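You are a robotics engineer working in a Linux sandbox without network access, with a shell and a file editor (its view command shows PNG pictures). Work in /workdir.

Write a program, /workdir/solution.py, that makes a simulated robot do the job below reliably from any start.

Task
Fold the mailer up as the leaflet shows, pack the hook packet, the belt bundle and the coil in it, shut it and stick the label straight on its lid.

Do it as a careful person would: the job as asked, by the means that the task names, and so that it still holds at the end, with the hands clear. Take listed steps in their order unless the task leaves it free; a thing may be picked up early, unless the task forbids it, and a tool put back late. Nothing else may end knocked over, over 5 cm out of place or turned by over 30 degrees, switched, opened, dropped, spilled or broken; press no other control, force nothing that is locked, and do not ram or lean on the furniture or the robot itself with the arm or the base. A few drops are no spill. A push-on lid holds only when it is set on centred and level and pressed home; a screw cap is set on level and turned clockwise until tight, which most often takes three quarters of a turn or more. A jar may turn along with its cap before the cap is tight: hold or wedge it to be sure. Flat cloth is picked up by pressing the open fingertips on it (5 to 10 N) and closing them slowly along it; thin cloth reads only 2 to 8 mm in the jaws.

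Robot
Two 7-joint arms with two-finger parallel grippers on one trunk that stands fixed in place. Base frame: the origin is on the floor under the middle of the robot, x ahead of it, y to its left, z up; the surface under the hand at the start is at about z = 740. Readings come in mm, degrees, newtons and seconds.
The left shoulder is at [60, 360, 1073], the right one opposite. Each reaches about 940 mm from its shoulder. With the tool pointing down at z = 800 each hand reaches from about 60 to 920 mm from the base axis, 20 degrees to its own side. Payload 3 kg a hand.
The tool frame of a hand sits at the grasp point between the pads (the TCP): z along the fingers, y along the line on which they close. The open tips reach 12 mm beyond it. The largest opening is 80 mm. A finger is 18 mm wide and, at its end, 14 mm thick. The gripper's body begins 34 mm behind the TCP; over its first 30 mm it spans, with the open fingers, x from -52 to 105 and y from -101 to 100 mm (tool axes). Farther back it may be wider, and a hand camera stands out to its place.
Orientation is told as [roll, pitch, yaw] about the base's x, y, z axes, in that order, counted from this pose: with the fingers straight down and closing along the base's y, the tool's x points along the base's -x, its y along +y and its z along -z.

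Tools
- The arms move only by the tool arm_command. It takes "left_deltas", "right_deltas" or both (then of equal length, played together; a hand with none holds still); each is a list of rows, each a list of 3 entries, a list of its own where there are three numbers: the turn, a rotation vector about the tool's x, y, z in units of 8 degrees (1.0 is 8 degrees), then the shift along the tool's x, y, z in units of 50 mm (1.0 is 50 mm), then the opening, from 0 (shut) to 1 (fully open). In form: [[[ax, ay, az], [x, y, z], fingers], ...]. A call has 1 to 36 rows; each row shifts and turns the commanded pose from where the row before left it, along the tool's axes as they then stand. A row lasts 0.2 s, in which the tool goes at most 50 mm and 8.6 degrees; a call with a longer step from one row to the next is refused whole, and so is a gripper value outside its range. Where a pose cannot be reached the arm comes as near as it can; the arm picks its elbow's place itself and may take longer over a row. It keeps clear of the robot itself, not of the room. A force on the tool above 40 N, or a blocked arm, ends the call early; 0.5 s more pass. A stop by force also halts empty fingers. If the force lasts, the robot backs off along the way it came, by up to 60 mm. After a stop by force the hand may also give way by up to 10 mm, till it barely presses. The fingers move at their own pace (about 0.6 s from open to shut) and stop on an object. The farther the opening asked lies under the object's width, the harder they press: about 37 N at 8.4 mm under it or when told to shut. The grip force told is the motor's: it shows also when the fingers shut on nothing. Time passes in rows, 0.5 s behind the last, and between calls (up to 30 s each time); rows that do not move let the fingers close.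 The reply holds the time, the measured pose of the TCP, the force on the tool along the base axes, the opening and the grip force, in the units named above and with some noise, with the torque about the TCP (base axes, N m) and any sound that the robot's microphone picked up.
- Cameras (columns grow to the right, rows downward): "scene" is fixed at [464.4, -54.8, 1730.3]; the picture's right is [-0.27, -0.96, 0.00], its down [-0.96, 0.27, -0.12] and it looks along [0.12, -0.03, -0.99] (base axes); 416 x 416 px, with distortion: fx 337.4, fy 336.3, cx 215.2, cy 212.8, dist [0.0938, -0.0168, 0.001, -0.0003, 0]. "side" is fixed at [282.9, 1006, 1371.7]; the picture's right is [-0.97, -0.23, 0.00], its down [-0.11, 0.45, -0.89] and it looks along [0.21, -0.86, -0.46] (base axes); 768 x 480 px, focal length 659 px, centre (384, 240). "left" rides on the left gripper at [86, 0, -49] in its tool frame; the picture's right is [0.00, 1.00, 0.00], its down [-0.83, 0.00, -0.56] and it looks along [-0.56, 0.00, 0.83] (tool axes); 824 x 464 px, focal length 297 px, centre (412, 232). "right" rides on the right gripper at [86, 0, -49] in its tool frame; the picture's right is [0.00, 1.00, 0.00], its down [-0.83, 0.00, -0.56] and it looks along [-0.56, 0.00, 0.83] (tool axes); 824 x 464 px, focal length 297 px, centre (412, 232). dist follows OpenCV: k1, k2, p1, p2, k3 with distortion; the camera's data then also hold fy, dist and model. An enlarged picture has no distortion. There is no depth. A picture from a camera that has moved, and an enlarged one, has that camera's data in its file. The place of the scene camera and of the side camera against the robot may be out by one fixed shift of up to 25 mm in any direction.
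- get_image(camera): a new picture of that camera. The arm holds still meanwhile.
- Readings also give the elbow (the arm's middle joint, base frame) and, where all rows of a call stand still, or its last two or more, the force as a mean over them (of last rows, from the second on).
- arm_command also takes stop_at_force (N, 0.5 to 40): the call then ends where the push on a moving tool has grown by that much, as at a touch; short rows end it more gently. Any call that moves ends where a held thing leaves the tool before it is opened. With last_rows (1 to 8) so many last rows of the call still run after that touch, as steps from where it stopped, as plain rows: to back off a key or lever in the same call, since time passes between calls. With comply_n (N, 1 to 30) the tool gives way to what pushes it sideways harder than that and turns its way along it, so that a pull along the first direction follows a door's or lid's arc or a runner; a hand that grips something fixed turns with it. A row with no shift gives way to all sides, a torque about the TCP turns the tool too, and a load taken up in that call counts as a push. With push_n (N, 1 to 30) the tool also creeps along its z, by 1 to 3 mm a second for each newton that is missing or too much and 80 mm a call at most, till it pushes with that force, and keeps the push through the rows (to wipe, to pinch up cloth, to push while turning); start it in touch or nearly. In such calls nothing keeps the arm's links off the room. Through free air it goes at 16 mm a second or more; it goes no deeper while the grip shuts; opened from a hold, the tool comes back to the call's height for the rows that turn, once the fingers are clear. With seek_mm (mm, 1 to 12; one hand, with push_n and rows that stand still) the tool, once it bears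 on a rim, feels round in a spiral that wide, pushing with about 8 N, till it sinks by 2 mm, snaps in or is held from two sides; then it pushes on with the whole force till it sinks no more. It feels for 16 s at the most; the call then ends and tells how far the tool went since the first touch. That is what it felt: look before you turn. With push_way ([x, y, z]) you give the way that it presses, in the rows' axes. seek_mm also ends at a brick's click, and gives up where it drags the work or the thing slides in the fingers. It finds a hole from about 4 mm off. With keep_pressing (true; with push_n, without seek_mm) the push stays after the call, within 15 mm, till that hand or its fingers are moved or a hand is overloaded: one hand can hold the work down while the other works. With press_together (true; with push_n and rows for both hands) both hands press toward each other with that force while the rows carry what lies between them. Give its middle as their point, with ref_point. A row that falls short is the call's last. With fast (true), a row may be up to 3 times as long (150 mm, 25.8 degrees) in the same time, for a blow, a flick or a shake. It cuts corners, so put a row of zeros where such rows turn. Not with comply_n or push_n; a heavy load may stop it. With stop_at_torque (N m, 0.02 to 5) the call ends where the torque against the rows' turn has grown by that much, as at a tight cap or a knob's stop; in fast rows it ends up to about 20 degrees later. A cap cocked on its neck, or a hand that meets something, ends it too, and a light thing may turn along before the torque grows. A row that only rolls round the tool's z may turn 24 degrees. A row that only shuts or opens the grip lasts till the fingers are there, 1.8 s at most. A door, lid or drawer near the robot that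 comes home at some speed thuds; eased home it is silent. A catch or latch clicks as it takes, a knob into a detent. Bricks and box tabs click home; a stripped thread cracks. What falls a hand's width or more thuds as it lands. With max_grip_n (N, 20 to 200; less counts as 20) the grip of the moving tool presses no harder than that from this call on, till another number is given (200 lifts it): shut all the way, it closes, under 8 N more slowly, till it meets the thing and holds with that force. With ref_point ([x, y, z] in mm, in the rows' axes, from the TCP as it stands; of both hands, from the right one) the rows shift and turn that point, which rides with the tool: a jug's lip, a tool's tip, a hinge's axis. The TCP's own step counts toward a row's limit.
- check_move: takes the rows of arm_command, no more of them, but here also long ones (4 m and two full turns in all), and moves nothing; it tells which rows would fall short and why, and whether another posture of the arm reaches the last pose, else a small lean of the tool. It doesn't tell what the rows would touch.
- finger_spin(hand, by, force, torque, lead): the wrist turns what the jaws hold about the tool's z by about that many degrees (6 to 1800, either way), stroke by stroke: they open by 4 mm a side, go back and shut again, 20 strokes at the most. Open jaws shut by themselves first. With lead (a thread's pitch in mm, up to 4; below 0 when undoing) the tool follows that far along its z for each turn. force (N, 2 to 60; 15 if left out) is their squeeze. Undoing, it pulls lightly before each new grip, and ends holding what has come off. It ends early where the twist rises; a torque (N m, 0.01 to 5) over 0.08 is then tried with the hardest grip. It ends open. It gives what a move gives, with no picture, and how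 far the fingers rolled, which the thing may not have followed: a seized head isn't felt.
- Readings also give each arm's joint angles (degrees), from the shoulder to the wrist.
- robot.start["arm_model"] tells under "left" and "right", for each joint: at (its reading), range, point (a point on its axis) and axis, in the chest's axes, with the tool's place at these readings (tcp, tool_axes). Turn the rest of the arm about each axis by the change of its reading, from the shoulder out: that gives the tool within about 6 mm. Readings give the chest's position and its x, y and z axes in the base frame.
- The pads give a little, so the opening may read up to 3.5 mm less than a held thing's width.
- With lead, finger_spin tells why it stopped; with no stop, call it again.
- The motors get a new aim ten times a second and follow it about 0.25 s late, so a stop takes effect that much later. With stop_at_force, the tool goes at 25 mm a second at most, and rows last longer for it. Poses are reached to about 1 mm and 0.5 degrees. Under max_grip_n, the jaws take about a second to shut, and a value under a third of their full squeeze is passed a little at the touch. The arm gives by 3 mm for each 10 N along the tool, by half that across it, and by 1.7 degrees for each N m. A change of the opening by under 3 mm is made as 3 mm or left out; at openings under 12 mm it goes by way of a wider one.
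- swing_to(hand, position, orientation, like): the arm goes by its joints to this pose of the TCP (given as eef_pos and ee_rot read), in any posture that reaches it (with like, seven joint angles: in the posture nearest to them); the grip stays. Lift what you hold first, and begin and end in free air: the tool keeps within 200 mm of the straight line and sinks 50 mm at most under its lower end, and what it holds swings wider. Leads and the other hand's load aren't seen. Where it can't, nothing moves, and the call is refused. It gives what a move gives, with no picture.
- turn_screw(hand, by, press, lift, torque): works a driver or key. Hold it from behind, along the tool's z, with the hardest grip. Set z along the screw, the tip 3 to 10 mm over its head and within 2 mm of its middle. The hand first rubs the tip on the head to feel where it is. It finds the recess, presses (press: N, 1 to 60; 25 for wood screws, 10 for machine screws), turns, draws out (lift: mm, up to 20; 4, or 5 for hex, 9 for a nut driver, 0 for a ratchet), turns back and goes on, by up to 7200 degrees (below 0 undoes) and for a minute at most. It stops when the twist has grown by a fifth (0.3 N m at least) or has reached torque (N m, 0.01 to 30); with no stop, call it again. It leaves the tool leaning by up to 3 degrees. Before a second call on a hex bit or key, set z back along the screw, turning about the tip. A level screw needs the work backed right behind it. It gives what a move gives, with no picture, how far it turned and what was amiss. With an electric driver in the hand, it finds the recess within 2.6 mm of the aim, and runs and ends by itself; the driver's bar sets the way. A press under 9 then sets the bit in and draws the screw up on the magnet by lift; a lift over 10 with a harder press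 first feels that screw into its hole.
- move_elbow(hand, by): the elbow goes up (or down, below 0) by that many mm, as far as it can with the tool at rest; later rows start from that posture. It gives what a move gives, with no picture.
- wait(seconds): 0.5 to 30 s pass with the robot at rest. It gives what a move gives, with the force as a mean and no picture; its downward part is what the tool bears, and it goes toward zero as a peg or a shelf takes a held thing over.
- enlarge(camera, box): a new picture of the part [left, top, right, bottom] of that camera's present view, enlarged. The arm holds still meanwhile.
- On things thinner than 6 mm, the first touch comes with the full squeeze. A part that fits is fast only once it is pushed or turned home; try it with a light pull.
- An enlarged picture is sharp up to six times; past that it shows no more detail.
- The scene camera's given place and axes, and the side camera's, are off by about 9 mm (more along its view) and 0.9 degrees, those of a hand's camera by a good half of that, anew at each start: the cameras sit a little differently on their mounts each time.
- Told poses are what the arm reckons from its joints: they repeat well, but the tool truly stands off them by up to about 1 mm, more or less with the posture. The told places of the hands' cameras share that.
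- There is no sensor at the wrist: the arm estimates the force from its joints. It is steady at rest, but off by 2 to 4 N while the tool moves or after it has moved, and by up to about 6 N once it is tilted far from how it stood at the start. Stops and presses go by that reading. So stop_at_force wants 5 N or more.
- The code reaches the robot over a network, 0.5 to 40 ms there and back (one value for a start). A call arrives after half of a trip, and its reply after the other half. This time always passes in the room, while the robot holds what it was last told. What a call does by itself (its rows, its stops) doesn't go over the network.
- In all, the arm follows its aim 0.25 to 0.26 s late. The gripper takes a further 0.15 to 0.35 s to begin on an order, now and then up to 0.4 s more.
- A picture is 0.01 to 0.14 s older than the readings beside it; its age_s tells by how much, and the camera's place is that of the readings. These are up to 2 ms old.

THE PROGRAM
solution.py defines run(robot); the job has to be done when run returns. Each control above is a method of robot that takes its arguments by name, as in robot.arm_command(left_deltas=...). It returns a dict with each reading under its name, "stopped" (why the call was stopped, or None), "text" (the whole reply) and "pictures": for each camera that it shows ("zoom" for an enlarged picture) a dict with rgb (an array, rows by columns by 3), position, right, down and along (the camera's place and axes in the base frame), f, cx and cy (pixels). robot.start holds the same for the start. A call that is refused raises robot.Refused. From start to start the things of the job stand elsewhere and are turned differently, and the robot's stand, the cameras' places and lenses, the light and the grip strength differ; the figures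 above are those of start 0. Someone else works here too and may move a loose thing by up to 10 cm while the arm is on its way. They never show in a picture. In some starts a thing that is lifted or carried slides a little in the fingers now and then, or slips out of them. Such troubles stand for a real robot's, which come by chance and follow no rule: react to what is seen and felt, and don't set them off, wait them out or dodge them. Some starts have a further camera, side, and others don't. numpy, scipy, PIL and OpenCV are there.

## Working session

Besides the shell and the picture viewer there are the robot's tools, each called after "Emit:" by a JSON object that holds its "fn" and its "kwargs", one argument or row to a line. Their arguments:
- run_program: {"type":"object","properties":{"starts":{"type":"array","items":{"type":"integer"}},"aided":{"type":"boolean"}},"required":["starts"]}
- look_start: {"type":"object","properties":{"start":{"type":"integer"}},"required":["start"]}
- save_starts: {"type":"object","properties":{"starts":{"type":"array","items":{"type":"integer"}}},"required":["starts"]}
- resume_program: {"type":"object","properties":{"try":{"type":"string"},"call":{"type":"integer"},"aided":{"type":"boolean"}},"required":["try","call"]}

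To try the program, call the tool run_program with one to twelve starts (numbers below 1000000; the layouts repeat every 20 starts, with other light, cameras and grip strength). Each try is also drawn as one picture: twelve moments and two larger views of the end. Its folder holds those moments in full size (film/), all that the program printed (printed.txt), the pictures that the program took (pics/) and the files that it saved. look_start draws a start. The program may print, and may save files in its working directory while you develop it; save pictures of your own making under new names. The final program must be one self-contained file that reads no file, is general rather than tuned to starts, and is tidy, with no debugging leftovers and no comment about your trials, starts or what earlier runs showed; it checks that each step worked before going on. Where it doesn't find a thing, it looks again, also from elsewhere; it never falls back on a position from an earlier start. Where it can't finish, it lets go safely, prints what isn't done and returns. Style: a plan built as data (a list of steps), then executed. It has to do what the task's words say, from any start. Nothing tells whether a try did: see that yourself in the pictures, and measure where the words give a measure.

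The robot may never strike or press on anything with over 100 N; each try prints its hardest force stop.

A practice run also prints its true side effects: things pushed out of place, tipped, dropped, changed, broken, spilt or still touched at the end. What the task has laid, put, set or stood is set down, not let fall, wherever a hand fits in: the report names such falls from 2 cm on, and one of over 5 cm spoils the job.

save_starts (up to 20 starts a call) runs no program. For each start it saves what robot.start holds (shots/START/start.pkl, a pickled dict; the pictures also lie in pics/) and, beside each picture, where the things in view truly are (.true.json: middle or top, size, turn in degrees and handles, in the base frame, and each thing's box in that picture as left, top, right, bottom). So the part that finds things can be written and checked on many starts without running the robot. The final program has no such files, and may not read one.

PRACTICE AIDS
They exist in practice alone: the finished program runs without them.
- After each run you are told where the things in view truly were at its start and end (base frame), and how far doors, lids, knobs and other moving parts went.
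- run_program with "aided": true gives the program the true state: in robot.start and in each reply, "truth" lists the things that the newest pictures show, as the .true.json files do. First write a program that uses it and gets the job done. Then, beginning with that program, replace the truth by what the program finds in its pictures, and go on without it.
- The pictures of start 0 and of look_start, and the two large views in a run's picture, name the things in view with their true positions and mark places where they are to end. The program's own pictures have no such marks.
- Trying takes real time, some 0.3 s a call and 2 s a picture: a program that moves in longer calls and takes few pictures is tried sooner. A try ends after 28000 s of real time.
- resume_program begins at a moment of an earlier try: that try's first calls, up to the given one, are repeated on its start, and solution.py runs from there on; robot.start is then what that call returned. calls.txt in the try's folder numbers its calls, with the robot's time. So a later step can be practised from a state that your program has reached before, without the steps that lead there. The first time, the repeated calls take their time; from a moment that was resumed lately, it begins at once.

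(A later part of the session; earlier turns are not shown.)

```bash
cd /workdir && cat src/e_steps.py
```

```text
# ---------------------------------------------------------------- front and back walls

FRONT_PINCH = Pinch("front", (36, -103), 90, 0)
WING_PINCH = Pinch(("wing", LEFT), (-129, 188), -25, -115)
FLAP_PINCH = Pinch("flap", (52, 270), -90, 0)
FRONT_HOLDS = {side: Pinch("front", (70 * side, -102), 90 + 15 * side, 90 - 75 * side) for side in HANDS}


def closing(start, end=0):
    """Openings for shutting the hand in steps, so that one finger can be kept in place meanwhile."""
    return [*np.arange(start - 10, end + 15, -10.0), end]


def lift_front(job):
    """Gets the flat front wall into the right hand.

    A finger reaches down past the overhanging edge and lifts it while the left hand backs the blank's far end;
    the hand then leans until the edge rests on that finger, and shuts."""
    arms, frame, place = job.arms, job.mailer.frame, job.flat_place

    def stop(frame, slack, z, rows=1):
        return frame.way((-106 - max(slack, 0), 222 + slack, z), tool(-90, 12, -90), 0, at=(9, 0, TIP), rows=rows)

    def lip(frame, slack, z, lean, depth, gap=OPEN, rows=1):
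        spot = (FRONT_PINCH.spot[0], -122 - slack, z)
        return finger_way(frame, NEAR, spot, tool(0, lean, -90), gap, depth, rows)

    arms.travel({LEFT: [stop(frame, 8, z) for z in (130, 6)], RIGHT: [lip(frame, 6, z, 10, 6) for z in (130, 12)]})
    arms.work({LEFT: [stop(frame, 6, SKIM, 4), stop(frame, -7.5, SKIM, 6)],
               RIGHT: [lip(frame, 5, 0, 10, 6), lip(frame, 0, 0, 10, 6)]})
    arms.work({RIGHT: [lip(frame, -1, 50, 20, 6, rows=7)]})
    job.mailer.frame = place
    arms.work({LEFT: [stop(place, -7.5, SKIM, 14)], RIGHT: [lip(place, -1, 50, 48, 6)]})
    arms.work({RIGHT: [lip(place, -1, 50, 48, 20, rows=6)]})
    arms.work({RIGHT: [lip(place, -1, 49, 48, 20, gap, 3) for gap in closing(OPEN)] + [Way(rows=4)]})
    arms.travel({LEFT: [stop(place, 15, 5), stop(place, 15, 150), place.way((-260, 120, 220), tool(-130))]})
    arms.check_grip(RIGHT)


def fold_front(job):
    """Folds the front wall well over, so that it springs back to nearly upright."""
    arms, place = job.arms, job.flat_place
    if job.mailer.angle("front") > 28:
        arms.take(RIGHT, FRONT_PINCH.way(job.mailer.frame, job.mailer.folds, 60))
    elif at_edge(job):
        lift_front(job)
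    else:
        return slide_blank(job)
    job.mailer.frame = place
    job.expect({"front": 77})
    arms.work({RIGHT: [FRONT_PINCH.way(place, {"front": angle}, rows=3) for angle in (60, 75, 90, 105, 118, 128)]})
    arms.wait(9)
    arms.work({RIGHT: [FRONT_PINCH.way(place, {"front": angle}, rows=2) for angle in (110, 95, 80)]})
    arms.leave(RIGHT, 40)


def wing_way(frame, back, lid, wing=0, gap=0, rows=3):
    return WING_PINCH.way(frame, {"back": back, "lid": lid, ("wing", LEFT): wing}, gap, rows)


def presser(frame, z, rows=1):
    """The open right hand on the flat right side of the blank."""
    return frame.way((215, 0, z), tool(0), 66, rows=rows)


def lift_wing(job):
    """The right hand tilts the blank by its front wall, so that the left hand can take the flat lid by a wing."""
    arms, frame, front = job.arms, job.flat_place, {"front": job.mailer.angle("front")}
    arms.take(RIGHT, FRONT_PINCH.way(job.mailer.frame, front, 50))
    job.mailer.frame = frame
    rolled, pitched = frame.turned(about_y(12), (175, 0, 0)), frame.turned(about_x(18), (0, -54, 0))
    arms.work({RIGHT: [FRONT_PINCH.way(frame, front), FRONT_PINCH.way(rolled, front, rows=6)]})
    arms.take(LEFT, wing_way(rolled.moved(0, 0, -8), 0, 0, 20, OPEN, 1))
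    arms.work({LEFT: [wing_way(pitched, 0, 0, 25, rows=8)], RIGHT: [FRONT_PINCH.way(pitched, front)]})
    arms.leave(RIGHT, 40, 60)
    arms.travel({RIGHT: [presser(frame, 110), presser(frame, 50)]})
    arms.work({LEFT: [wing_way(frame.moved(0, 4, 0), 30, 0, 25, rows=8)], RIGHT: [presser(frame, 6)]})


def fold_back(job):
    """Swings the lid over by its wing until the back wall takes a set, and bends the lid back meanwhile."""
    arms, start = job.arms, job.mailer.angle("back")
    if start < 30:
        lift_wing(job)
    else:
        arms.travel({RIGHT: [presser(job.mailer.frame, z) for z in (150, 10)]})
    frame = job.mailer.frame
    arms.work({RIGHT: [presser(frame, -3, 7)]})
    arms.bear_down(RIGHT, 10.5)
    if start >= 30:
        arms.take(LEFT, WING_PINCH.way(frame, job.mailer.folds, 70))
    job.expect({"back": 86, "lid": -28, ("back ear", LEFT): -20, ("back ear", RIGHT): -20})
    inward = 1.0
    for stroke in ([(45, 0, 12), (60, -3), (75, -3), (90, -12)], [(110, -30)], [(122, -42)], [(131, -51)],
                   [(139, -58)], [(146, -60)], [(152, -62)], [(157, -64)], [(162, -66)]):
        ways = [wing_way(frame.moved(0, *(-inward * ray(folds[0]))), *folds) for folds in stroke if folds[0] > start]
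        arms.work({LEFT: ways or [Way()]})
        back = stroke[-1][0]
        strain = (frame.local(arms.pose(LEFT)[0]) - frame.local(arms.aim[LEFT][0]))[1:] @ ray(back) - 1
        if back <= 90:
            inward -= strain
        elif back < 140:
            frame = frame.moved(0, np.clip(strain / ray(back)[0], -6, 6), 0)
        elif arms.read(LEFT, "contact_force")[2] > 20:
            arms.wait(3)
            if arms.read(LEFT, "contact_force")[2] > 25:
                break
    arms.wait(10)
    arms.work({LEFT: [wing_way(frame, *folds) for folds in ((140, -56), (120, -42), (100, -32), (88, -26))]})
    arms.leave(LEFT, 30, 60)
    arms.travel({RIGHT: [presser(frame, 140)]})


# ---------------------------------------------------------------- ears and side walls

EAR_IN = 58.0        # an ear that is folded in farther than this no longer shows against the bench


def hold_front(job, side):
    """Takes the front wall, stands it upright at the work place and presses it down; gives the hand's pose."""
    arms, hold, upright = job.arms, FRONT_HOLDS[side], {"front": 90}
    arms.take(side, hold.way(job.mailer.frame, job.mailer.folds, 50))
    arms.work({side: [hold.way(job.mailer.frame, upright, rows=2), hold.way(job.place, upright, rows=2)]})
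    job.mailer.frame = job.place
    job.doubts.update(dict.fromkeys(["lid"] if job.locked else ["front", "back", "lid"], 6.0))
    return arms.bear_down(side)


def hook(frame, side, u, v, z, gap=70, rows=1):
    """The hand reaching in from one side, leaning far out; its far finger is at v."""
    return finger_way(frame, FAR, (side * u, v, z), tool(90 + 90 * side, 50, 90 - 90 * side), gap, rows=rows)


def nudge_back(job, side):
    """Draws a back wall that leans outward upright again by the lid's wing."""
    arms, frame = job.arms, job.place
    if job.mailer.angle("back") < 89:
        behind = panel_point("lid", (0, 170, 0), job.mailer.folds)[1] + 30
        above = hook(frame, side, 200, 20, 170)
        arms.travel({side: [above, hook(frame, side, 200, behind, 110), hook(frame, side, 139, behind, 103)]})
        arms.work({side: [hook(frame, side, 139, 90, 103, rows=3), hook(frame, side, 139, 59, 103, rows=4)]})
        arms.travel({side: [hook(frame, side, 139, 110, 103, rows=8), hook(frame, side, 200, 110, 120), above]})
        job.expect({"back": 86}, 6.0)


def hook_back_ear(job, side):
    """Brings a back ear out from under the lid's wing."""
    arms, frame = job.arms, job.place
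    arms.travel({side: [hook(frame, side, u, 98, z) for u, z in ((200, 110), (185, 40), (133, 20))]})
    arms.work({side: [hook(frame, side, u, v, 20, gap, 3) for u, v, gap in ((133, 56, 70), (127, 38, 50), (116, 24, 30))]
               + [Way(rows=5)]})
    arms.travel({side: [hook(frame, side, *place, 30) for place in ((135, 45, 20), (185, 45, 60), (200, 30, 120))]})


def push_ear(job, side, end, wall):
    """Sweeps an ear far over with the shut fingers, so that it springs back to square."""
    arms, frame = job.arms, job.place
    ear = ("back ear" if end == FAR else "front ear", side)

    def way(angle, out=0, up=0, rows=1):
        lean = np.interp(angle, [-25, 0, 45, 110], [38, 33, 20, 5]) if end == FAR else 0
        height = np.interp(angle, [30, 110], [40, 35]) if end == FAR else 36
        radius = np.interp(angle, [0, 60, 90, 120], [37, 33, 35, 31])
        axes = about_y(side * np.interp(angle, [60, 120], [0, 4])) @ tool(-90, lean, -90)
        touch = panel_point(ear, (side * (100 + radius), end * (54 + height), -CARD / 2),
                            {"front": wall, "back": wall, ear: angle})
        corner = (end * np.interp(angle, [75, 105], [9, -9]), -side * np.sign(axes[0, 1]) * 14, TIP)
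        return frame.way(touch + [side * out, 0, up], axes, 0, at=corner, rows=rows)

    first, last = (15, 154) if end == FAR else (-16, 158)
    job.expect({ear: 90})
    arms.travel({side: [way(first, 30, 70), way(first, 25)]})
    arms.work({side: [way(angle, rows=2) for angle in (first, 30, 60, 80, 100, 120, 140, last)]})
    arms.wait(6)
    arms.travel({side: [way(130), way(105), way(105, 45), way(105, 70, 80)]})


def fold_ears(job, side):
    hold_front(job, -side)
    if job.mailer.angle(("back ear", side)) < 30:
        hook_back_ear(job, side)
    job.arms.travel({side: [job.place.way((side * 190, -40, 130), tool(-90), 0)]})
    for end, ear, wall in ((NEAR, "front ear", 90), (FAR, "back ear", 83)):
        if job.mailer.angle((ear, side)) < EAR_IN:
            push_ear(job, side, end, wall)
    job.arms.leave(-side)


def leading(frame, side, u, z, lean=0, gap=70, rows=3):
    """The hand across a side of the mailer; the place is that of the outer corner of its inner finger."""
    axes = about_y(side * lean) @ tool(-90)
    return frame.way((side * u, -3, z), axes, gap, at=(0, -side * np.sign(axes[0, 1]) * (gap / 2 + 14), TIP), rows=rows)


def roll_side(job, side, held):
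    """The holding hand tilts the mailer; one finger goes under the flat side, lifts it and pushes it over the ears."""
    arms, frame = job.arms, job.place
    arms.travel({side: [leading(frame, side, 270, 130, 20, rows=1)]})
    arms.work({-side: [frame.carrying(held, frame.turned(about_y(-12 * side), (-155 * side, 0, 0)), 10)]})
    arms.travel({side: [leading(frame, side, 262, 60, 20, rows=1)]})
    arms.work({side: [leading(frame, side, 231, 60, 20)]})
    arms.work({side: [leading(frame, side, 211, 63, 20)], -side: [replace(held, rows=10)]})
    arms.bear_down(-side)
    arms.work({side: [leading(frame, side, *place) for place in (
        (188, 88, 18), (158, 106, 13), (125, 116, 8), (98, 118, 4), (72, 110), (54, 90), (48, 70), (48, 55))]})


def gather_side(job, side):
    """For a side that has sprung open: one finger pushes its outer wall upright, the other tips its inner wall in."""
    def way(u, z, lean, gap, rows=3):
        axes = about_y(side * lean) @ tool(-90)
        return job.place.way((side * u, -3, z), axes, gap, at=(0, side * np.sign(axes[0, 1]) * gap / 2, TIP), rows=rows)

    job.arms.travel({side: [way(200, 120, 50, 70, 1), way(170, 38, 50, 70, 1)]})
    job.arms.work({side: [way(*place) for place in (
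        (150, 38, 50, 70), (128, 46, 50, 70), (107, 52, 50, 70), (107, 52, 25, 62), (109, 50, 0, 55))]})


def lock_side(job, side):
    """Squeezes a rolled side until its tabs stand over their slots, then presses it down with the palm; did they click?"""
    arms, wanted = job.arms, job.arms.clicks + 2

    def astride(z, gap, rows=4):
        return {side: [job.place.way((side * 99.7, -3, z), tool(-90), gap, rows=rows), Way()]}

    for z in (32, 34, 31, 34, 31, 34, 31):
        arms.work(astride(z, 7), (JOLT, SNAP))
        if arms.width(side) < 11.5:
            break
    for z in (25, 21, 18.5, 16, 13.5, 11):
        clicked = arms.clicks >= wanted
        if arms.send(astride(z, 7), (SNAP,)) or clicked or arms.read(side, "contact_force")[2] > 29:
            break
    arms.send({side: [Way(gap=20, rows=4)]})
    arms.work(astride(32, 24), (JOLT, SNAP))
    return arms.clicks >= wanted


def fold_side(job, side):
    """Rolls a side over the ears and locks it."""
    arms, frame = job.arms, job.place
    held = hold_front(job, -side)
    job.locked.discard(side)
    if not job.locked:
        nudge_back(job, side)
    walls = [(panel, side) for panel in ("outer", "top", "inner")]
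    flat = job.mailer.angle(walls[0]) < 25
    job.expect(dict(zip(walls, (52, 38, 64))), 25.0)
    if flat:
        roll_side(job, side, held)
    else:
        gather_side(job, side)
    arms.work({side: [leading(frame, side, u, z, gap=gap, rows=5)
                      for u, z, gap in ((48, 42, 55), (56, 33, 42), (70, 29, 24))]}, (JOLT, SNAP))
    arms.work({-side: [replace(held, rows=3)]})
    if lock_side(job, side) or lock_side(job, side):
        job.locked.add(side)
        job.settle(["front", "back", ("front ear", side), ("back ear", side), *walls])
        job.expect({walls[0]: 90}, 20.0)
    arms.travel({side: [frame.way((side * 99.7, -3, z), tool(-90), OPEN, rows=4) for z in (40, 130)]})
    arms.leave(-side)


# ---------------------------------------------------------------- the lid

def hold_side(job):
    """The left hand takes the left wall, squares the mailer at the work place and presses it down."""
    def way(frame, gap, rows=1):
        return frame.way((-99.7, -27, 54), tool(-90, 32, -90), gap, rows=rows)

    job.arms.take(LEFT, way(job.mailer.frame, 40))
    job.arms.work({LEFT: [way(job.place, 0, 2)]})
    job.mailer.frame = job.place
    job.doubts["lid"] = 10.0
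    job.arms.bear_down(LEFT, 6.5)


def fold_wing(job, side):
    """Pushes a wing forward from behind, then squeezes it against the lid so that it springs back to square."""
    arms, job.spot = job.arms, choose_lid_spot(job)
    if side == LEFT:
        hold_front(job, RIGHT)
    else:
        hold_side(job)
    lid = Mailer(job.place, {"back": 90, "lid": min(job.mailer.angle("lid"), -22)}).slab("lid")

    def way(u, ahead, gap, slant=70, v=184, rows=4):
        """The leading finger's outer face stands `ahead` of the lid; the fingers slant inward from along the lid."""
        axes = edgewise(-90 - side * slant, -90 + side * (90 - slant))
        return lid.way((side * u, v, CARD / 2 + ahead - 14 - gap / 2), axes, gap, rows=rows)

    above = job.place.way((side * 190, 60, 250), tool(90 - 90 * side), 0)
    job.expect({("wing", side): 93, "lid": -16})
    arms.travel({side: [above, way(155, -22, 0, 30, 250, 1), way(140, -22, 0, 35, rows=1)]})
    arms.work({side: [way(*place) for place in ((138, 20, 0, 35), (128, 48, 0, 40), (110, 60, 0, 50), (100, 58, 50, 60),
                                                (80, 54, 46), (66, 50, 40), (62, 34, 17))]})
    arms.wait(6)
    arms.work({side: [way(62, 55, 50)]})
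    arms.travel({side: [way(105, 70, 70, 60, rows=1), way(135, 70, 70, 35, 240, 1), replace(above, gap=70)]})
    arms.leave(-side)


def fold_flap(job):
    arms, frame = job.arms, job.place

    def way(lid, flap, gap=0, rows=3):
        return FLAP_PINCH.way(frame, {"back": 90, "lid": lid, "flap": flap}, gap, rows)

    hold_side(job)
    arms.travel({RIGHT: [frame.way((120, 100, 290), tool(0), 70)]})
    arms.take(RIGHT, FLAP_PINCH.way(frame, job.mailer.folds, 70))
    job.expect({"flap": 43, "lid": -15})
    arms.work({RIGHT: [way(-42, 35), way(-45, 70), way(-45, 100)]})
    arms.wait(3)
    arms.work({RIGHT: [way(-38, 58)]})
    arms.leave(RIGHT, 30, 50)
    arms.leave(LEFT)


def heel(frame, lid, gap, lean, rows=3):
    """The right hand's far finger on the outside of the lid."""
    spot = panel_point("lid", (52, 193, -CARD / 2), {"back": 90, "lid": lid})
    return finger_way(frame, FAR, spot, tool(0, lean, -90), gap, rows=rows)


def tuck_flap(job):
    """Takes lid and flap in the open fork of the fingers and leads the flap in behind the front wall."""
    arms, frame = job.arms, job.place

    def fork(lid, flap, gap, lean, off=0, rows=3):
        spot = panel_point("flap", (52, 263, -CARD / 2 - off), {"back": 90, "lid": lid, "flap": flap})
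        return finger_way(frame, NEAR, spot, tool(0, lean, -90), gap, rows=rows)

    ahead = np.clip(job.mailer.angle("lid") + 10, 0, 40)
    hold_side(job)
    arms.travel({RIGHT: [frame.way((52, 110, 285), tool(0, -15, -90), 55), fork(ahead - 38, 55, 55, ahead - 32, 30, 1)]})
    arms.work({RIGHT: [fork(ahead + lid, flap, gap, ahead - 32, rows=4) for lid, flap, gap in (
        (-33, 57, 55), (-22, 70, 55), (-12, 88, 55), (-5, 105, 55), (-2, 120, 55), (-2, 120, 38))]})
    arms.leave(LEFT, 40, 60)
    arms.travel({LEFT: [frame.way((-260, -100, 220), tool(-110))]})
    job.expect({"lid": 45, "flap": 68}, 25.0)
    arms.work({RIGHT: [fork(lid, 120, 38, lid - 30) for lid in (15, 30, 42, 49, 54, 60, 66) if lid > ahead]})
    arms.work({RIGHT: [heel(frame, 66, 48, 24, 4), heel(frame, 69, 78, 8, 4)]})


def shut_lid(job):
    """Presses the lid home once its flap is in."""
    arms, frame = job.arms, job.mailer.frame
    if job.mailer.angle("lid") < 62:
        tuck_flap(job)
        frame = job.place
    else:
        arms.travel({RIGHT: [heel(frame, 69, 78, 0).back(70), heel(frame, 69, 78, 0)]})
    job.settle(["flap"])
    job.expect({"lid": 90})
    arms.work({RIGHT: [heel(frame, lid, 78, 0) for lid in (78, 86, 92, 95)]})
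    arms.wait(10)
    arms.travel({RIGHT: [Way(arms.aim[RIGHT][0] + 90 * UP)]})


# ---------------------------------------------------------------- the label

LABEL_PLACE = (20.0, 1.5, BOX_HEIGHT)   # right of the middle of the lid, as on the leaflet
BEND = -15.0         # counted from the label's middle: the line about which its free end bends up
BELOW = 10.0         # the fingertips pinch the free end this far from that line


def label_way(frame, roll, finger, v, z, lean, gap, up=0.0, rows=3):
    """The right hand on the label's middle line, rolled about the line on which its fingers close."""
    way = finger_way(frame, finger, (0, v, z), tool(0, lean, -90), gap, up, rows)
    return replace(way, axes=way.axes @ about_y(roll))


def peel_label(job):
    """Bends the label's free end up with one finger, pinches it and peels it off; gives the hand's roll."""
    arms, eyes, lean = job.arms, job.eyes, 28
    label = eyes.label(job.views({RIGHT: lookout(job.label, (0, 0, 0), 0, 30, 200)}), job.edge)
    if not label:
        raise Failed("there is no label on the feeder")
    arc = [(BEND, 0) + radius * ray(180 - angle)
           for angle, radius in ((0, 29), (17, 28), (33, 26), (49, 24), (90 - lean, BELOW + TIP))]
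    roll = min((0, 15, 25, 35, 45), key=lambda roll: cramp(RIGHT, label_way(label, roll, NEAR, -58, 30, lean, 64, TIP)))

    def way(v, z, gap=64, rows=3):
        return label_way(label, roll, NEAR, v, z, lean, gap, TIP, rows)

    arms.work({RIGHT: [way(-45, 60, rows=1), way(-58, 30, rows=1), Way(rows=2)]})
    arms.work({RIGHT: [way(-58, -9, rows=5), way(-44, -9)] + [way(*place) for place in arc]})
    arms.work({RIGHT: [way(*arc[-1], gap, 2) for gap in range(56, -1, -8)] + [Way(rows=4)]})
    arms.work({RIGHT: [way(-14, 43, 0, 4), way(2, 68, 0, 4), way(30, 120, 0, 6)]})
    left_behind = eyes.label([eyes.view(RIGHT)], job.edge)
    if left_behind and norm(left_behind.origin - label.origin) < 25:
        raise Failed("the label is still on the feeder")
    return roll


def hanging(lid, roll, tilt, lean, above=0, gap=0, rows=3):
    """The hand that holds the label at a tilt, with its far end over the place where it belongs."""
    v, z = (45, above) + (44.5 - BEND) * ray(180 - tilt)
    return label_way(lid, roll, NEAR, v, z, lean, gap, -BELOW, rows)


def lay_label(job, lid, roll):
    """Sets the label's far end on the lid, swings it down, and holds it there to free the glued finger."""
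    arms, way = job.arms, partial(hanging, lid, roll)

    def holding(z, gap, rows):
        return label_way(lid, roll, FAR, BEND + 25, z, -6, gap, rows=rows)

    arms.work({RIGHT: [way(51, 45, 8), Way(rows=2)] + [way(*tilts) for tilts in (
        (51, 45), (40, 45), (30, 42), (20, 30), (10, 12), (2, 0), (-4, -6))] + [Way(rows=3)]})
    arms.send({RIGHT: [way(-4, -6, gap=gap, rows=2) for gap in (8, 16, 24)] + [Way(rows=2)]})
    arms.work({RIGHT: [holding(-4, 24, 6)]})
    arms.work({RIGHT: [holding(-4, gap, 2) for gap in range(28, 68, 4)]})
    arms.travel({RIGHT: [holding(45, 64, 1)]})


def dab_label(job, lid):
    """Presses the label on from end to end."""
    for v in np.linspace(37, -37, 6):
        above, down = (lid.way((0, v, z), tool(-90), 20, rows=rows) for z, rows in ((7, 2), (-6, 6)))
        job.arms.work({RIGHT: [above, down, above]})
    job.arms.travel({RIGHT: [lid.way((0, 0, 100), tool(-90), OPEN)]})


def stick_label(job):
    arms, frame = job.arms, job.mailer.frame
    arms.visit({LEFT: lookout(frame, (0, 0, 45), 180, 58, 560)})
    roll = peel_label(job)
    arms.travel({RIGHT: [label_way(frame.moved(240, 0, 0), roll, NEAR, 50, 200, 0, 0)]})
    lid = job.hover(RIGHT, lambda frame: hanging(frame.moved(*LABEL_PLACE), roll, 51, 45, 40, rows=1)).moved(*LABEL_PLACE)
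    lay_label(job, lid, roll)
    dab_label(job, lid)


def look_at_label(job):
    job.look()
    lid = job.mailer.frame.moved(*LABEL_PLACE)
    found = job.eyes.label_on(job.views({RIGHT: lookout(lid, (0, 0, 0), 0, 15, 240)}), lid)
    job.labelled = found is not None and abs(found[2]) < 5
```

```bash
cd /workdir && cat src/f_plan.py dev/harness.py dev/dev.sh dev/lab.py
```

```text
# ---------------------------------------------------------------- the plan

@dataclass
class Step:
    """Something to do, the check that it is done, the arms' postures for it, and how often to try."""
    name: str
    act: Callable
    done: Callable
    postures: dict
    tries: int = 3
    look: Callable = Job.look


def folded_to(least, *creases):
    return lambda job: all(job.mailer.angle(crease) >= least for crease in creases)


def wall_stands(job, side):
    return side in job.locked and job.mailer.angle(("outer", side)) > 78


BOTH_UP = {LEFT: ELBOW_UP, RIGHT: ELBOW_UP}
PLAN = [
    Step("find everything", survey, lambda job: job.spot is not None, {}, tries=2),
    Step("move the loose things aside", clear_the_way, way_is_clear, {LEFT: ELBOW_OUT}, tries=5),
    Step("slide the blank to the bench's edge", slide_blank, at_edge, BOTH_UP, tries=6),
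    Step("fold the front wall up", fold_front, folded_to(65, "front"), BOTH_UP, tries=6),
    Step("fold the back wall up", fold_back, folded_to(80, "back"), {LEFT: ELBOW_UP, RIGHT: ELBOW_OUT}),
    *[Step(f"fold the {HANDS[side]} ears in", partial(fold_ears, side=side),
           folded_to(EAR_IN, ("front ear", side), ("back ear", side)), {side: ELBOW_IN, -side: ELBOW_OUT})
      for side in (LEFT, RIGHT)],
    *[Step(f"roll and lock the {HANDS[side]} wall", partial(fold_side, side=side),
           partial(wall_stands, side=side), {side: ELBOW_UP, -side: ELBOW_OUT}, tries=4)
      for side in (RIGHT, LEFT)],
    *[Step(f"pack the {item.name}", partial(pack, item=item),
           lambda job, item=item: item in job.packed, {LEFT: ELBOW_OUT}, tries=4, look=look_inside)
      for item in ITEMS],
    Step("fold the left wing in", partial(fold_wing, side=LEFT), folded_to(84, ("wing", LEFT)),
         {LEFT: ELBOW_UP, RIGHT: ELBOW_OUT}),
    Step("fold the right wing in", partial(fold_wing, side=RIGHT), folded_to(84, ("wing", RIGHT)),
         {LEFT: ELBOW_IN, RIGHT: ELBOW_UP}),
    Step("fold the tuck flap", fold_flap, folded_to(32, "flap"), {LEFT: ELBOW_IN, RIGHT: ELBOW_OUT}),
    Step("shut the lid", shut_lid, folded_to(82, "lid"), {LEFT: ELBOW_IN, RIGHT: ELBOW_OUT}),
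    Step("stick the label on", stick_label, lambda job: job.labelled, {RIGHT: ELBOW_OUT}, look=look_at_label),
]


def carry_out(job, step):
    """Acts and looks until the step's check holds; raises Failed if it never does."""
    for _ in range(step.tries):
        if step.done(job):
            return
        try:
            for side, posture in step.postures.items():
                job.arms.swing(side, posture)
            step.act(job)
        except (Failed, job.arms.robot.Refused) as reason:
            print(f"Trouble at '{step.name}': {reason}")
            job.let_go()
        if job.mailer:
            step.look(job)
    if not step.done(job):
        raise Failed("the check does not hold")


def run(robot):
    job = Job(robot)
    for index, step in enumerate(PLAN):
        try:
            carry_out(job, step)
        except (Failed, robot.Refused) as reason:
            job.let_go()
            print(f"Gave up ({reason}). Not done: {'; '.join(rest.name for rest in PLAN[index:])}.")
            return
    print("The mailer is folded, packed, shut and labelled.")


# ================================================================ dev harness
import pickle, os, sys, time, inspect, traceback
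NAMES={'front':'mailer front wall','back':'mailer back wall','lid':'mailer lid','flap':'mailer tuck flap'}
for _s,_n in HANDS.items():
    for _k,_v in (('wing','lid wing'),('front ear','front ear'),('back ear','back ear'),('outer','outer wall'),('top','wall top'),('inner','inner wall')): NAMES[_k,_s]='mailer %s %s'%(_n,_v)
def short(k): return k[:2] if isinstance(k,str) else 'LR'[k[1]>0]+''.join(w[0] for w in k[0].split())
LOG=None
def log(*a): print(*a,file=LOG,flush=True)
def tfolds(R,age=1e9): return {k:R.truth[n]['now'] for k,n in NAMES.items() if n in R.truth and R.last['time']-R.truth[n]['at']<=age}
def ftext(f): return ' '.join('%s=%.0f'%(short(k),v) for k,v in f.items() if abs(v)>1.5)
def where():
    fs=[f for f in inspect.stack(0)[2:] if f.function not in('call','play','visit','swing','send','work','travel','note','picture','view','run','carry_out','<listcomp>','<dictcomp>','keep','_run_code','_run_module_code','run_path','<module>','_run_module_as_main','dev_run','<lambda>')]
    return '/'.join('%s:%d'%(f.function,f.lineno) if i==0 else f.function for i,f in enumerate(fs[:2]))
class Rec:
    def __init__(self,robot,first=0):
        self.r=robot; self.start=robot.start; self.Refused=robot.Refused; self.n=first; self.tag='start'; self.truth={}; self.last=dict(robot.start); self.keep(robot.start); self.job=None; self.FAKE=hasattr(robot,'FAKE') and robot.FAKE is True
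    def keep(self,reply):
        self.last.update(reply)
        for t in reply.get('truth') or []: self.truth[t['name']]=dict(t,at=self.last['time'])
    def __getattr__(self,name):
        f=getattr(self.r,name)
        def call(**k):
            self.n+=1; reply=f(**k); self.keep(reply); w=where()
            if self.FAKE: self.r.mark(w,self.tag); return reply
            if name not in('get_image','enlarge','check_move'):
                pickle.dump(dict(n=self.n,name=name,where=w,args=k,reply={k_:v for k_,v in reply.items() if k_ not in('pictures','truth')},aim=dict(self.job.arms.aim),truth={t['name']:t for t in reply.get('truth') or []}),open('moves.pkl','ab'))
            if name in('get_image','enlarge'):
                os.makedirs('v',exist_ok=True); j=self.job
                pickle.dump(dict(pic=list(reply['pictures'].values())[0],camera=k['camera'],tag=self.tag,where=w,truth=dict(self.truth),last={k:v for k,v in self.last.items() if k not in('pictures','arm_model','truth')},
                    state=None if j is None else dict(mount=j.eyes.mount,cast=j.eyes.cast,doubts=dict(j.doubts),folds=j.mailer and dict(j.mailer.folds),frame=j.mailer and [*j.mailer.frame.origin,j.mailer.frame.yaw])),open('v/%04d.pkl'%self.n,'wb'))
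            elif name!='check_move':
                o='%3d %5.1f %s'%(self.n,self.last['time'],w)
                for s,h in HANDS.items():
                    if h+'_deltas' in k or k.get('hand')==h or abs(np.array(reply[h+'_contact_force'])).max()>6:
                        o+=' %s%s w%.1f'%('LR'[s>0],str(np.round(reply[h+'_contact_force']).astype(int).tolist()).replace(' ',''),reply[h+'_width'])
                        if self.job and name=="arm_command" and (mm:=norm(np.array(reply[h+"_eef_pos"])-self.job.arms.aim[s][0]))>1.8: o+=" m%.0f"%mm
                        q=reply[h+'_joint angles']
                        if abs(q[2])>45 or abs(q[4])>70 or q[5]<12: o+=' J%s'%str(np.round(q).astype(int).tolist()).replace(' ','')
                m=self.truth.get('mailer')
                if m and m['at']==self.last['time']: o+=' >%d,%d,%d y%.0f t%d'%(*m['centre'],m['yaw'],m['tilt'])
                ch={k_:v for k_,v in tfolds(self,0).items() if abs(v-self.seen.get(k_,0))>1.9}; self.seen.update(ch)
                log(o,' '.join('%s=%.0f'%(short(k_),v) for k_,v in ch.items()),*[l[:150] for l in reply['text'].split('\n') if not l.startswith(('left_','right_','left j','right j','chest','time','stops'))])
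            return reply
        return call
    seen={}
def joints(a): log('   J',[a.read(s,'joint angles').round().astype(int).tolist() for s in HANDS])
def dev_run(robot,first=0,last=99,state=None,truth_folds=True,truth_pose=False,after=None):
    global LOG
    LOG=open('log.txt','w'); t0=time.time(); saved=state and pickle.load(open('/workdir/runs/'+state,'rb'))
    R=Rec(robot,saved['n'] if saved else 0); job=R.job=Job(R)
    if saved:
        thaw=lambda v: Frame(v[1],v[2]) if isinstance(v,tuple) and v[:1]==('F',) else v
        for k,v in saved['job'].items(): setattr(job,k,thaw(v))
        job.mailer=Mailer(thaw(saved['frame']),saved['folds']); job.items={i:thaw(saved['items'][i.name]) for i in ITEMS}; job.packed={i for i in ITEMS if i.name in saved['packed']}
        job.eyes.mount,job.eyes.cast=saved['eyes'][:2]; R.truth={**saved['truth'],**R.truth}; first=saved['next']
    find=Job.find_mailer
    def find_mailer(job,views):
        guess=dict(job.mailer.folds); doubts=dict(job.doubts); t=time.time()
        fit=job.eyes.mailer
        shares=[]
        def spy(*a,**k): r=fit(*a,**k); shares.append(round(float(r[1]),2)); return r
        job.eyes.mailer=spy; ok=find(job,views); del job.eyes.mailer
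        m=R.truth.get('mailer'); F=job.mailer.frame; tf=tfolds(R)
        log('LOOK',ok,shares,'%.1fs'%(time.time()-t),'at',np.round([*F.origin[:2],F.yaw],1).tolist(),*(['off',np.round([*(F.origin[:2]-m['centre'][:2]),wrap(F.yaw-m['yaw'])],1).tolist(),'tilt',m['tilt'],'|',' '.join('%s %.0f/%s'%(short(k),job.mailer.angle(k),'%.0f'%tf[k] if k in tf and R.truth[NAMES[k]]['at']>R.last['time']-6 else '?') for k in doubts),'| true',ftext(tf)] if m else [ftext(job.mailer.folds)]))
        joints(job.arms)
        if m and truth_folds:
            job.mailer.folds={**job.mailer.folds,**tfolds(R,6)}; job.doubts={}
            if truth_pose or not ok or norm(F.origin[:2]-m['centre'][:2])>5: job.mailer.frame=level(*m['centre'][:2],m['yaw']); log('  pose from truth')
            return True
        return ok
    if R.FAKE: robot.patch(globals(),job)
    else: Job.find_mailer=find_mailer
    lo=Eyes.label_on
    def label_on(*a): r=lo(*a); log('LABEL_ON',r); return r
    if not R.FAKE: Eyes.label_on=label_on
    import builtins
    globals()['print']=lambda *a,**k: builtins.print(*a,**k) if 'file' in k else (builtins.print(*a,**k),log('!!',*a))
    try:
        for index,step in enumerate(PLAN):
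            if not first<=index<=last: continue
            R.tag=step.name; log('== %d %s'%(index,step.name)); carry_out(job,step)
            if index==0:
                log('edge',job.edge,'back',job.back,'spot',job.spot,'mount',{s:np.round(m,1).tolist() for s,m in job.eyes.mount.items()})
                for n,F in [(i.name,f) for i,f in job.items.items()]+[('label',job.label)]:
                    if n in R.truth: log('  ',n,np.round([*(F.origin[:2]-R.truth[n]['centre'][:2]),wrap(F.yaw-R.truth[n]['yaw'],180)],1).tolist())
            for i in ITEMS+[None]:
                n=i.name if i else 'label'
                if n in R.truth and (step.name.startswith(('pack the '+n,'move the')) and i or 'label' in step.name and not i): log('  ',n,R.truth[n]['centre'],R.truth[n]['yaw'],R.truth[n]['tilt'],'believed',(job.items[i].origin.round() if i else ''))
            freeze=lambda v: ('F',v.origin,v.axes) if isinstance(v,Frame) else v
            pickle.dump(dict(n=R.n,next=index+1,job={k:freeze(v) for k,v in vars(job).items() if k not in('arms','eyes','mailer','items','packed')},frame=freeze(job.mailer.frame),folds=job.mailer.folds,items={i.name:freeze(f) for i,f in job.items.items()},packed=[i.name for i in job.packed],eyes=(job.eyes.mount,job.eyes.cast),truth=R.truth),open('s%d.pkl'%index,'wb'))
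            log('-- saved s%d at call %d, real %.0f s'%(index,R.n,time.time()-t0))
        if after: after(job,R)
        print('ok to step',min(last,len(PLAN)-1))
    except (Failed,robot.Refused) as f:
        print('GAVE UP at',R.tag,':',f); job.let_go()
    except Exception:
        log(traceback.format_exc()); raise
#!/bin/bash
# usage: dev/dev.sh 'args for dev_run' [extra file]
cd /workdir; { cat src/*.py dev/harness.py $2; echo "def run(robot): dev_run(robot,$1)"; } > solution.py; python3 -m py_compile solution.py
import pickle,glob,sys
def moves(run):
    f=open(f'/workdir/runs/{run}/moves.pkl','rb'); o=[]
    while True:
        try: o.append(pickle.load(f))
        except EOFError: return o
def lab(run,n=14):
    print(run)
    ms=[m for m in moves(run) if 'label' in m['where'] or 'peel' in m['where']]
    L0=None
    for m in ms[:n]:
        r=m['reply']; P=np.array(r['right_eef_pos']); A=Rotation.from_euler('xyz',r['right_ee_rot'],degrees=True).as_matrix()@TOOL_DOWN
        t=m['truth'].get('label'); b=m['truth'].get('mailer')
        if t:
            if L0 is None: L0=level(*t['centre'][:2],t['yaw'],75); continue
            if 'peel' in m['where']: F=L0
            elif b: F=level(*b['centre'][:2],b['yaw'],72)
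            else: continue
            print('  %-14s c %s z %s tip %s F %s w%.1f'%(m['where'][:14],F.local(t['centre']).round(1),(np.array(t['foot_top_z'])-F.origin[2]).round(),F.local(P+12*A[:,2]).round(1),(np.array(r['right_contact_force'])@F.axes).round(),r['right_width']),'d %.1f'%norm(np.array(t['centre'])-P),t['tilt'],'' if F is L0 else b['centre'][:2])
```

```bash
cd /workdir && cat src/c_vision.py
```

```text
# ---------------------------------------------------------------- pictures

CELL = 2.5           # of the maps of the bench, in mm
GRID = np.stack(np.meshgrid(np.arange(150, 1050, CELL), np.arange(-750, 750, CELL), indexing="ij"), axis=-1)
SMALL = 3            # outlines are compared in pictures shrunk by this much


def box_points(*spans):
    return np.stack(np.meshgrid(*[np.linspace(low, high, 4) for low, high in spans]), axis=-1).reshape(-1, 3)


def hand_parts(gap):
    """The fingers, body and camera of a hand as clouds of points in its tool frame."""
    finger = [box_points((-10, 10), (gap / 2 - 1, gap / 2 + 15), (-7, 13)),
              box_points((-11, 11), (gap / 2 + 2, gap / 2 + 27), (-36, -5))]
    return finger + [part * [1, -1, 1] for part in finger] + [
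        box_points((-32, 32), (-103, 103), (-102, -34)),
        box_points((-55, 55), (-55, 55), (-300, -45)),
        box_points((60, 106), (-16, 16), (-130, -35))]


class View:
    """A picture from a hand's camera, balanced so that the bench is white."""

    def __init__(self, picture, side, cast, mount, robot_parts):
        self.side, self.focal, self.centre = side, picture["f"], np.array([picture["cx"], picture["cy"]]) - 0.5
        axes = np.column_stack([picture[name] for name in ("right", "down", "along")])
        self.told = Frame(np.array(picture["position"], float), Rotation.from_matrix(axes).as_matrix())
        self.remount(mount)
        rgb = np.asarray(picture["rgb"], np.float32) / cast
        if "dist" in picture:
            lens = np.array([[self.focal, 0, self.centre[0]], [0, picture["fy"], self.centre[1]], [0, 0, 1]])
            rgb = cv2.undistort(rgb, lens, np.array(picture["dist"]), None, np.where(np.diag([0, 1, 0]), self.focal, lens))
        smooth = cv2.GaussianBlur(rgb, (0, 0), 1.0)
        self.chroma = smooth / (smooth.sum(axis=-1, keepdims=True) + 1e-3) - 1 / 3
        white = np.percentile(smooth.mean(axis=-1)[norm(self.chroma) < 0.04], 80)
        self.rgb = (rgb / white).astype(np.float32)
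        self.level = (smooth.mean(axis=-1) / white).astype(np.float32)
        self.clear = 1 - self.covered(robot_parts, 1)

    def remount(self, mount):
        """Corrects the camera's place by a shift and a rotation vector in its own axes."""
        self.frame = Frame(self.told.point(mount[:3]), self.told.axes @ turn(mount[3:]))

    def project(self, points):
        local = self.frame.local(points)
        return self.centre + self.focal * local[..., :2] / np.maximum(local[..., 2:], 1.0)

    def hull(self, points):
        """The outline in the picture of what lies ahead of the camera of a convex cloud."""
        points = points[self.frame.local(points)[:, 2] > 15]
        return cv2.convexHull(self.project(points).astype(np.float32))[:, 0] if len(points) > 2 else np.empty((0, 2))

    def covered(self, clouds, shrink):
        mask = np.zeros(np.array(self.level.shape) // shrink, np.uint8)
        for hull in filter(len, map(self.hull, clouds)):
            cv2.fillConvexPoly(mask, np.round(((hull + 0.5) / shrink - 0.5) * 16).astype(np.int32), 1, shift=4)
        return mask

    def shows(self, colour):
        """Which pixels have this colour."""
        hue = np.array(colour) - 1 / 3
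        share = self.chroma @ hue / (hue @ hue)
        astray = norm(self.chroma - share[..., None] * hue) / norm(hue)
        return (share > 0.55) & (share < 2.0) & (astray < 0.4 * share) & (self.level > 0.12)

    def shows_item(self, item):
        return self.shows(item.colour) & ~self.shows(CARD_COLOUR)

    def shows_bench(self):
        return (norm(self.chroma) < 0.04) & (self.level > 0.55)

    def tint(self, colour):
        """How much of this colour each pixel holds; what is grey holds none."""
        hue = np.array(colour) - 1 / 3
        return (self.rgb @ (hue / (hue @ hue) / 2)).astype(np.float32)

    def sample(self, image, pixels):
        """The picture's values at these pixels; not a number outside it and where the robot is in the way."""
        image = np.where(self.clear, image, np.nan).astype(np.float32)
        return cv2.remap(image, pixels.astype(np.float32), None, cv2.INTER_LINEAR, borderValue=np.nan)

    def from_above(self, image, z):
        """The picture as a map of the level z."""
        return self.sample(image, self.project(np.insert(GRID, 2, z, axis=-1)))


def merged(maps):
    """The mean of several maps where any of them has a value."""
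    count = np.isfinite(maps).sum(axis=0)
    return np.where(count > 0, np.nansum(maps, axis=0) / np.maximum(count, 1), np.nan).astype(np.float32)


def best_match(evidence, weights, yaws):
    """Slides and turns a pattern of (outline, weight) over a map; gives x, y, yaw and the mean agreement."""
    half = int(max(norm(np.array(outline)).max() for outline, _ in weights) / CELL) + 1
    best = (-np.inf,)
    for yaw in yaws:
        pattern = np.zeros((2 * half + 1, 2 * half + 1), np.float32)
        for outline, weight in weights:
            cells = np.array(outline) @ about_z(yaw)[:2, :2].T / CELL + half
            cv2.fillPoly(pattern, [np.round(cells[:, ::-1]).astype(np.int32)], weight)
        score = cv2.filter2D(np.nan_to_num(evidence), -1, pattern, borderType=cv2.BORDER_CONSTANT) / abs(pattern).sum()
        cell = np.unravel_index(score.argmax(), score.shape)
        best = max(best, (score[cell], *GRID[cell], yaw))
    return (*best[1:], best[0])


# ---------------------------------------------------------------- fitting outlines

def silhouette(view, body, slabs):
    """The rim points that lie on the body's outline in a view: their numbers, pixels and outward normals."""
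    pixels = view.project(body.rim_points(slabs))
    ahead = view.project(body.rim_points(slabs, 1.0)) - pixels
    across = ahead[:, ::-1] * [1, -1] / np.maximum(norm(ahead), 1e-6)[:, None]
    normals = np.stack([across, -across])
    probes = pixels + np.multiply.outer([0.1, 2.0, 4.0], normals)
    free = np.ones(probes.shape[:-1], bool)
    for index, (corners, slab) in enumerate(zip(body.corners, slabs)):
        if body.dark_edges:
            face = body.thickness * (slab.local(view.frame.origin)[2] > 0)
            corners = corners[corners[:, 2] == face]
            free &= (body.owner != index) | (body.rim[:, 2] == face)
        hull = view.hull(slab.point(corners))
        if len(hull) > 2:
            outward = (np.roll(hull, -1, axis=0) - hull)[:, ::-1] * [1, -1]
            free &= (probes @ outward.T > (hull * outward).sum(axis=1)).any(axis=-1)
    way, numbers = np.nonzero(free.all(axis=0))
    return numbers, pixels[numbers], normals[way, numbers]


def find_edges(view, signal, pixels, normals, reach):
    """How far along each normal the signal falls off; gives that, which points could be seen, and which had an edge."""
    steps = np.arange(-reach - 2, reach + 2.1, 0.5)
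    profile = view.sample(signal, pixels[:, None] + steps[:, None] * normals[:, None])
    seen = np.isfinite(profile).all(axis=1)
    profile = np.nan_to_num(profile)
    inside, outside, steps = profile[:, :-6], profile[:, 6:], steps[3:-3]
    fall, rows = inside - outside, np.arange(len(pixels))
    at = 1 + np.argmax((fall * (outside < 0.6 * inside) / (1 + 0.5 * (steps / reach) ** 2))[:, 1:-1], axis=1)
    before, peak, after = (fall[rows, at + k] for k in (-1, 0, 1))
    offset = steps[at] + 0.5 * np.clip((after - before) / np.maximum(4 * peak - 2 * before - 2 * after, 1e-6), -1, 1)
    return offset, seen, seen & (peak > 0.17) & (outside[rows, at] < 0.6 * inside[rows, at])


def fit_edges(views, signals, body, place, start, spread, reaches=(8, 4, 2.5)):
    """Adjusts values until the body's outline lies on the edges in the views.

    place(values) gives the body's slabs, and spread how far each value is likely to be from its start.
    Gives the values and the share of the visible outline that lies on an edge."""
    values = start = np.array(start, float)
    for reach in reaches:
        slabs, targets, visible = place(values), [], 0
        for view, signal in zip(views, signals):
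            numbers, pixels, normals = silhouette(view, body, slabs)
            if len(numbers):
                offset, seen, found = find_edges(view, signal, pixels, normals, reach)
                visible += seen.sum()
                targets.append((view, numbers[found], normals[found], ((pixels * normals).sum(axis=1) + offset)[found]))

        def misses(trial):
            points = body.rim_points(place(trial))
            return np.concatenate([(view.project(points[numbers]) * normals).sum(axis=1) - line
                                   for view, numbers, normals, line in targets] + [(trial - start) / spread])

        values = least_squares(misses, values, loss="soft_l1", f_scale=reach / 8, x_scale=spread, max_nfev=15).x
    return values, (abs(misses(values)[:-len(values)]) < 1.5).sum() / max(visible, 30)


def fit_areas(views, colour, body, place, start, spread):
    """Searches value by value for the outline that covers most of the colour and least else."""
    evidence = [cv2.resize(np.float32((2 * view.shows(colour) - 1) * view.clear), None, fx=1 / SMALL, fy=1 / SMALL,
                           interpolation=cv2.INTER_AREA) for view in views]

    def score(trial):
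        clouds = [slab.point(corners) for corners, slab in zip(body.corners, place(trial))]
        masks = [view.covered(clouds, SMALL) for view in views]
        return (sum((mask * shown[:len(mask), :mask.shape[1]]).sum() for mask, shown in zip(masks, evidence))
                - 8 * (((trial - start) / spread) ** 2).sum())

    values = start = np.array(start, float)
    for scale in (1.0, 0.5, 0.25, 0.12):
        for step in np.diag(np.array(spread) * scale):
            values = max((values + k * step for k in (0, -1, 1, -2, 2)), key=score)
    return values


# ---------------------------------------------------------------- finding things

class Eyes:
    """Takes pictures with the hands' cameras and finds things in them."""

    def __init__(self, arms):
        self.arms = arms
        self.mount = {side: np.zeros(6) for side in HANDS}
        self.cast = {}

    def view(self, side, box=None):
        picture = self.arms.picture(HANDS[side], box)
        if side not in self.cast:
            rgb = np.asarray(picture["rgb"], np.float32).reshape(-1, 3)
            pale = (rgb.sum(axis=1) > np.median(rgb.sum(axis=1))) & (rgb.min(axis=1) > 0.72 * rgb.max(axis=1))
            self.cast[side] = np.median(rgb[pale], axis=0)
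        parts = [Frame(*self.arms.pose(hand)).point(part) for hand in HANDS
                 for part in hand_parts(self.arms.width(hand))[:4 if hand == side else None]]
        return View(picture, side, self.cast[side], self.mount[side], parts)

    def blank(self, views):
        """The flat blank, wherever it lies."""
        card = merged([view.from_above(view.shows(CARD_COLOUR), BENCH + CARD) for view in views])
        outlines = [(outline, 1.0) for *_, outline in PANELS.values()]
        x, y, yaw, agreement = best_match(2 * card - 1, outlines, range(-180, 180, 4))
        return Mailer(level(x, y, yaw)) if agreement > 0.6 else None

    def calibrate(self, views, blank):
        """Learns how the cameras sit on their mounts from the flat blank, seen from several sides."""
        def place(values):
            self.mount = {LEFT: values[3:9], RIGHT: values[9:]}
            for view in views:
                view.remount(self.mount[view.side])
            return Mailer(level(*values[:3])).slabs()

        start = [*blank.frame.origin[:2], blank.frame.yaw, *self.mount[LEFT], *self.mount[RIGHT]]
        values, share = fit_edges(views, [view.tint(CARD_COLOUR) for view in views], BLANK, place, start,
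                                  [20, 20, 5] + [3, 3, 3, 0.4, 0.4, 0.4] * 2, (16, 10, 6, 4, 2.5, 2.5))
        place(values)
        return Mailer(level(*values[:3])) if share > 0.7 else None

    def mailer(self, views, guess, doubts, shift=6.0):
        """The mailer near a guess, with the creases in doubts free by about so many degrees; and how well it fits."""
        def state(values):
            return Mailer(level(*values[:3]), {**guess.folds, **dict(zip(doubts, values[3:]))})

        def place(values):
            return state(values).slabs()

        start = [*guess.frame.origin[:2], guess.frame.yaw, *[guess.angle(crease) for crease in doubts]]
        spread = [shift, shift, shift / 3, *doubts.values()]
        refine = partial(fit_edges, views, [view.tint(CARD_COLOUR) for view in views], BLANK, place,
                         fit_areas(views, CARD_COLOUR, BLANK, place, start, spread))
        values, share = refine(spread)
        if doubts:
            stiff, stiff_share = refine(spread[:3] + [0.05] * len(doubts))
            if stiff_share > share + 0.02:
                values, share = stiff, stiff_share
        return state(values), share

    def item(self, views, item):
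        """The frame under the middle of an item, its first axis along the item's length; None if it is not seen."""
        z, found = BENCH + ITEM_HEIGHT / 2, []
        for view in views:
            colour = view.from_above(view.shows_item(item), z)
            ground = view.from_above(view.shows_bench() | view.shows(CARD_COLOUR), z)
            joined = cv2.morphologyEx(np.uint8(colour > 0.5), cv2.MORPH_CLOSE, np.ones((11, 11), np.uint8))
            for blob in cv2.findContours(joined, cv2.RETR_EXTERNAL, cv2.CHAIN_APPROX_NONE)[0]:
                (column, row), sides, angle = cv2.minAreaRect(blob)
                middle = GRID[0, 0] + CELL * np.array([row, column])
                ring = abs(norm(GRID - middle) - 0.5 * item.length - 25) < CELL
                misfit = norm(CELL * np.sort(sides) - [item.width, item.length])
                if misfit < 24 and np.nansum(ground[ring]) > 0.5 * max(np.isfinite(ground[ring]).sum(), 0.3 * ring.sum()):
                    found.append((misfit, *middle, (90 if sides[0] > sides[1] else 0) - angle))
        if not found:
            return None
        values, share = fit_edges(views, [view.tint(item.colour) for view in views], item.body,
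                                  lambda trial: [level(*trial)], min(found)[1:], [8, 8, 15], (6, 4, 2.5))
        return level(*values) if share > 0.3 else None

    def contents(self, view, box):
        """The items of which a fair part shows on the floor of the box."""
        floor = (abs(box.local(np.insert(GRID, 2, BENCH, axis=-1))[..., :2]) < (94, 54)).all(axis=-1)
        return {item for item in ITEMS if CELL ** 2 * np.nansum(
            view.from_above(view.shows_item(item), BENCH + ITEM_HEIGHT)[floor]) > 0.15 * item.length * item.width}

    def label(self, views, front):
        """The frame of the label on its feeder, the second axis pointing away from its free end."""
        light = merged([view.from_above(view.level, BENCH + LABEL_HEIGHT) for view in views])
        evidence = np.where(GRID[..., 0] > front, np.clip((light - 0.6) / 0.25, -1, 1), 0).astype(np.float32)
        pattern = [(both_halves([(52, -12), (52, 85)]), -0.6), (rectangle(30, 45), 1.0)]
        *start, agreement = best_match(evidence, pattern, range(-180, 180, 5))
        values, share = fit_edges(views, [view.level - 0.3 for view in views], LABEL,
                                  lambda trial: [level(*trial, LABEL_HEIGHT)], start, [8, 8, 6], (6, 4, 2.5))
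        return level(*values, LABEL_HEIGHT) if agreement > 0.55 and share > 0.35 else None

    def label_on(self, views, lid):
        """The label's u, v and turn against a frame on the lid; None if it is not there."""
        def place(values):
            return [Frame(lid.point((*values[:2], 0)), lid.axes @ about_z(values[2]))]

        values, share = fit_edges(views, [1 - view.tint(CARD_COLOUR) for view in views], LABEL, place,
                                  np.zeros(3), [8, 8, 6], (12, 8, 4, 2.5))
        return values if share > 0.5 else None

    def bare(self, views):
        """The map of where nothing lies on the bench."""
        return np.any([view.from_above(view.shows_bench(), BENCH) > 0.5 for view in views], axis=0)

    def front_edge(self, views):
        """The x of the bench's edge toward the robot."""
        bench = merged([view.from_above(view.shows_bench() | view.shows(CARD_COLOUR), BENCH) for view in views])
        profile = np.nan_to_num(merged(bench.T[abs(GRID[0, :, 1]) < 250]))
        gain = np.cumsum(profile - 0.5)
        return GRID[np.argmin(gain[:len(gain) // 2]), 0, 0] + CELL / 2

    def back_limit(self, views, blank):
        """The x at which the leaflet's foot begins, told by the brown of its drawings."""
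        brown = np.uint8(np.any([view.from_above(view.shows(CARD_COLOUR), BENCH) > 0.5 for view in views], axis=0))
        for corners, slab in zip(BLANK.corners, blank.slabs()):
            cells = (slab.point(corners)[:, :2] - GRID[0, 0]) / CELL
            hull = cv2.convexHull(np.round(cells[:, ::-1]).astype(np.int32))
            cv2.polylines(cv2.fillConvexPoly(brown, hull, 0), [hull], True, 0, 7)
        drawn = cv2.morphologyEx(brown, cv2.MORPH_OPEN, np.ones((5, 5), np.uint8)) > 0
        return np.min(GRID[drawn & (GRID[..., 0] > 600), 0], initial=GRID[-1, 0, 0]) - 30
```

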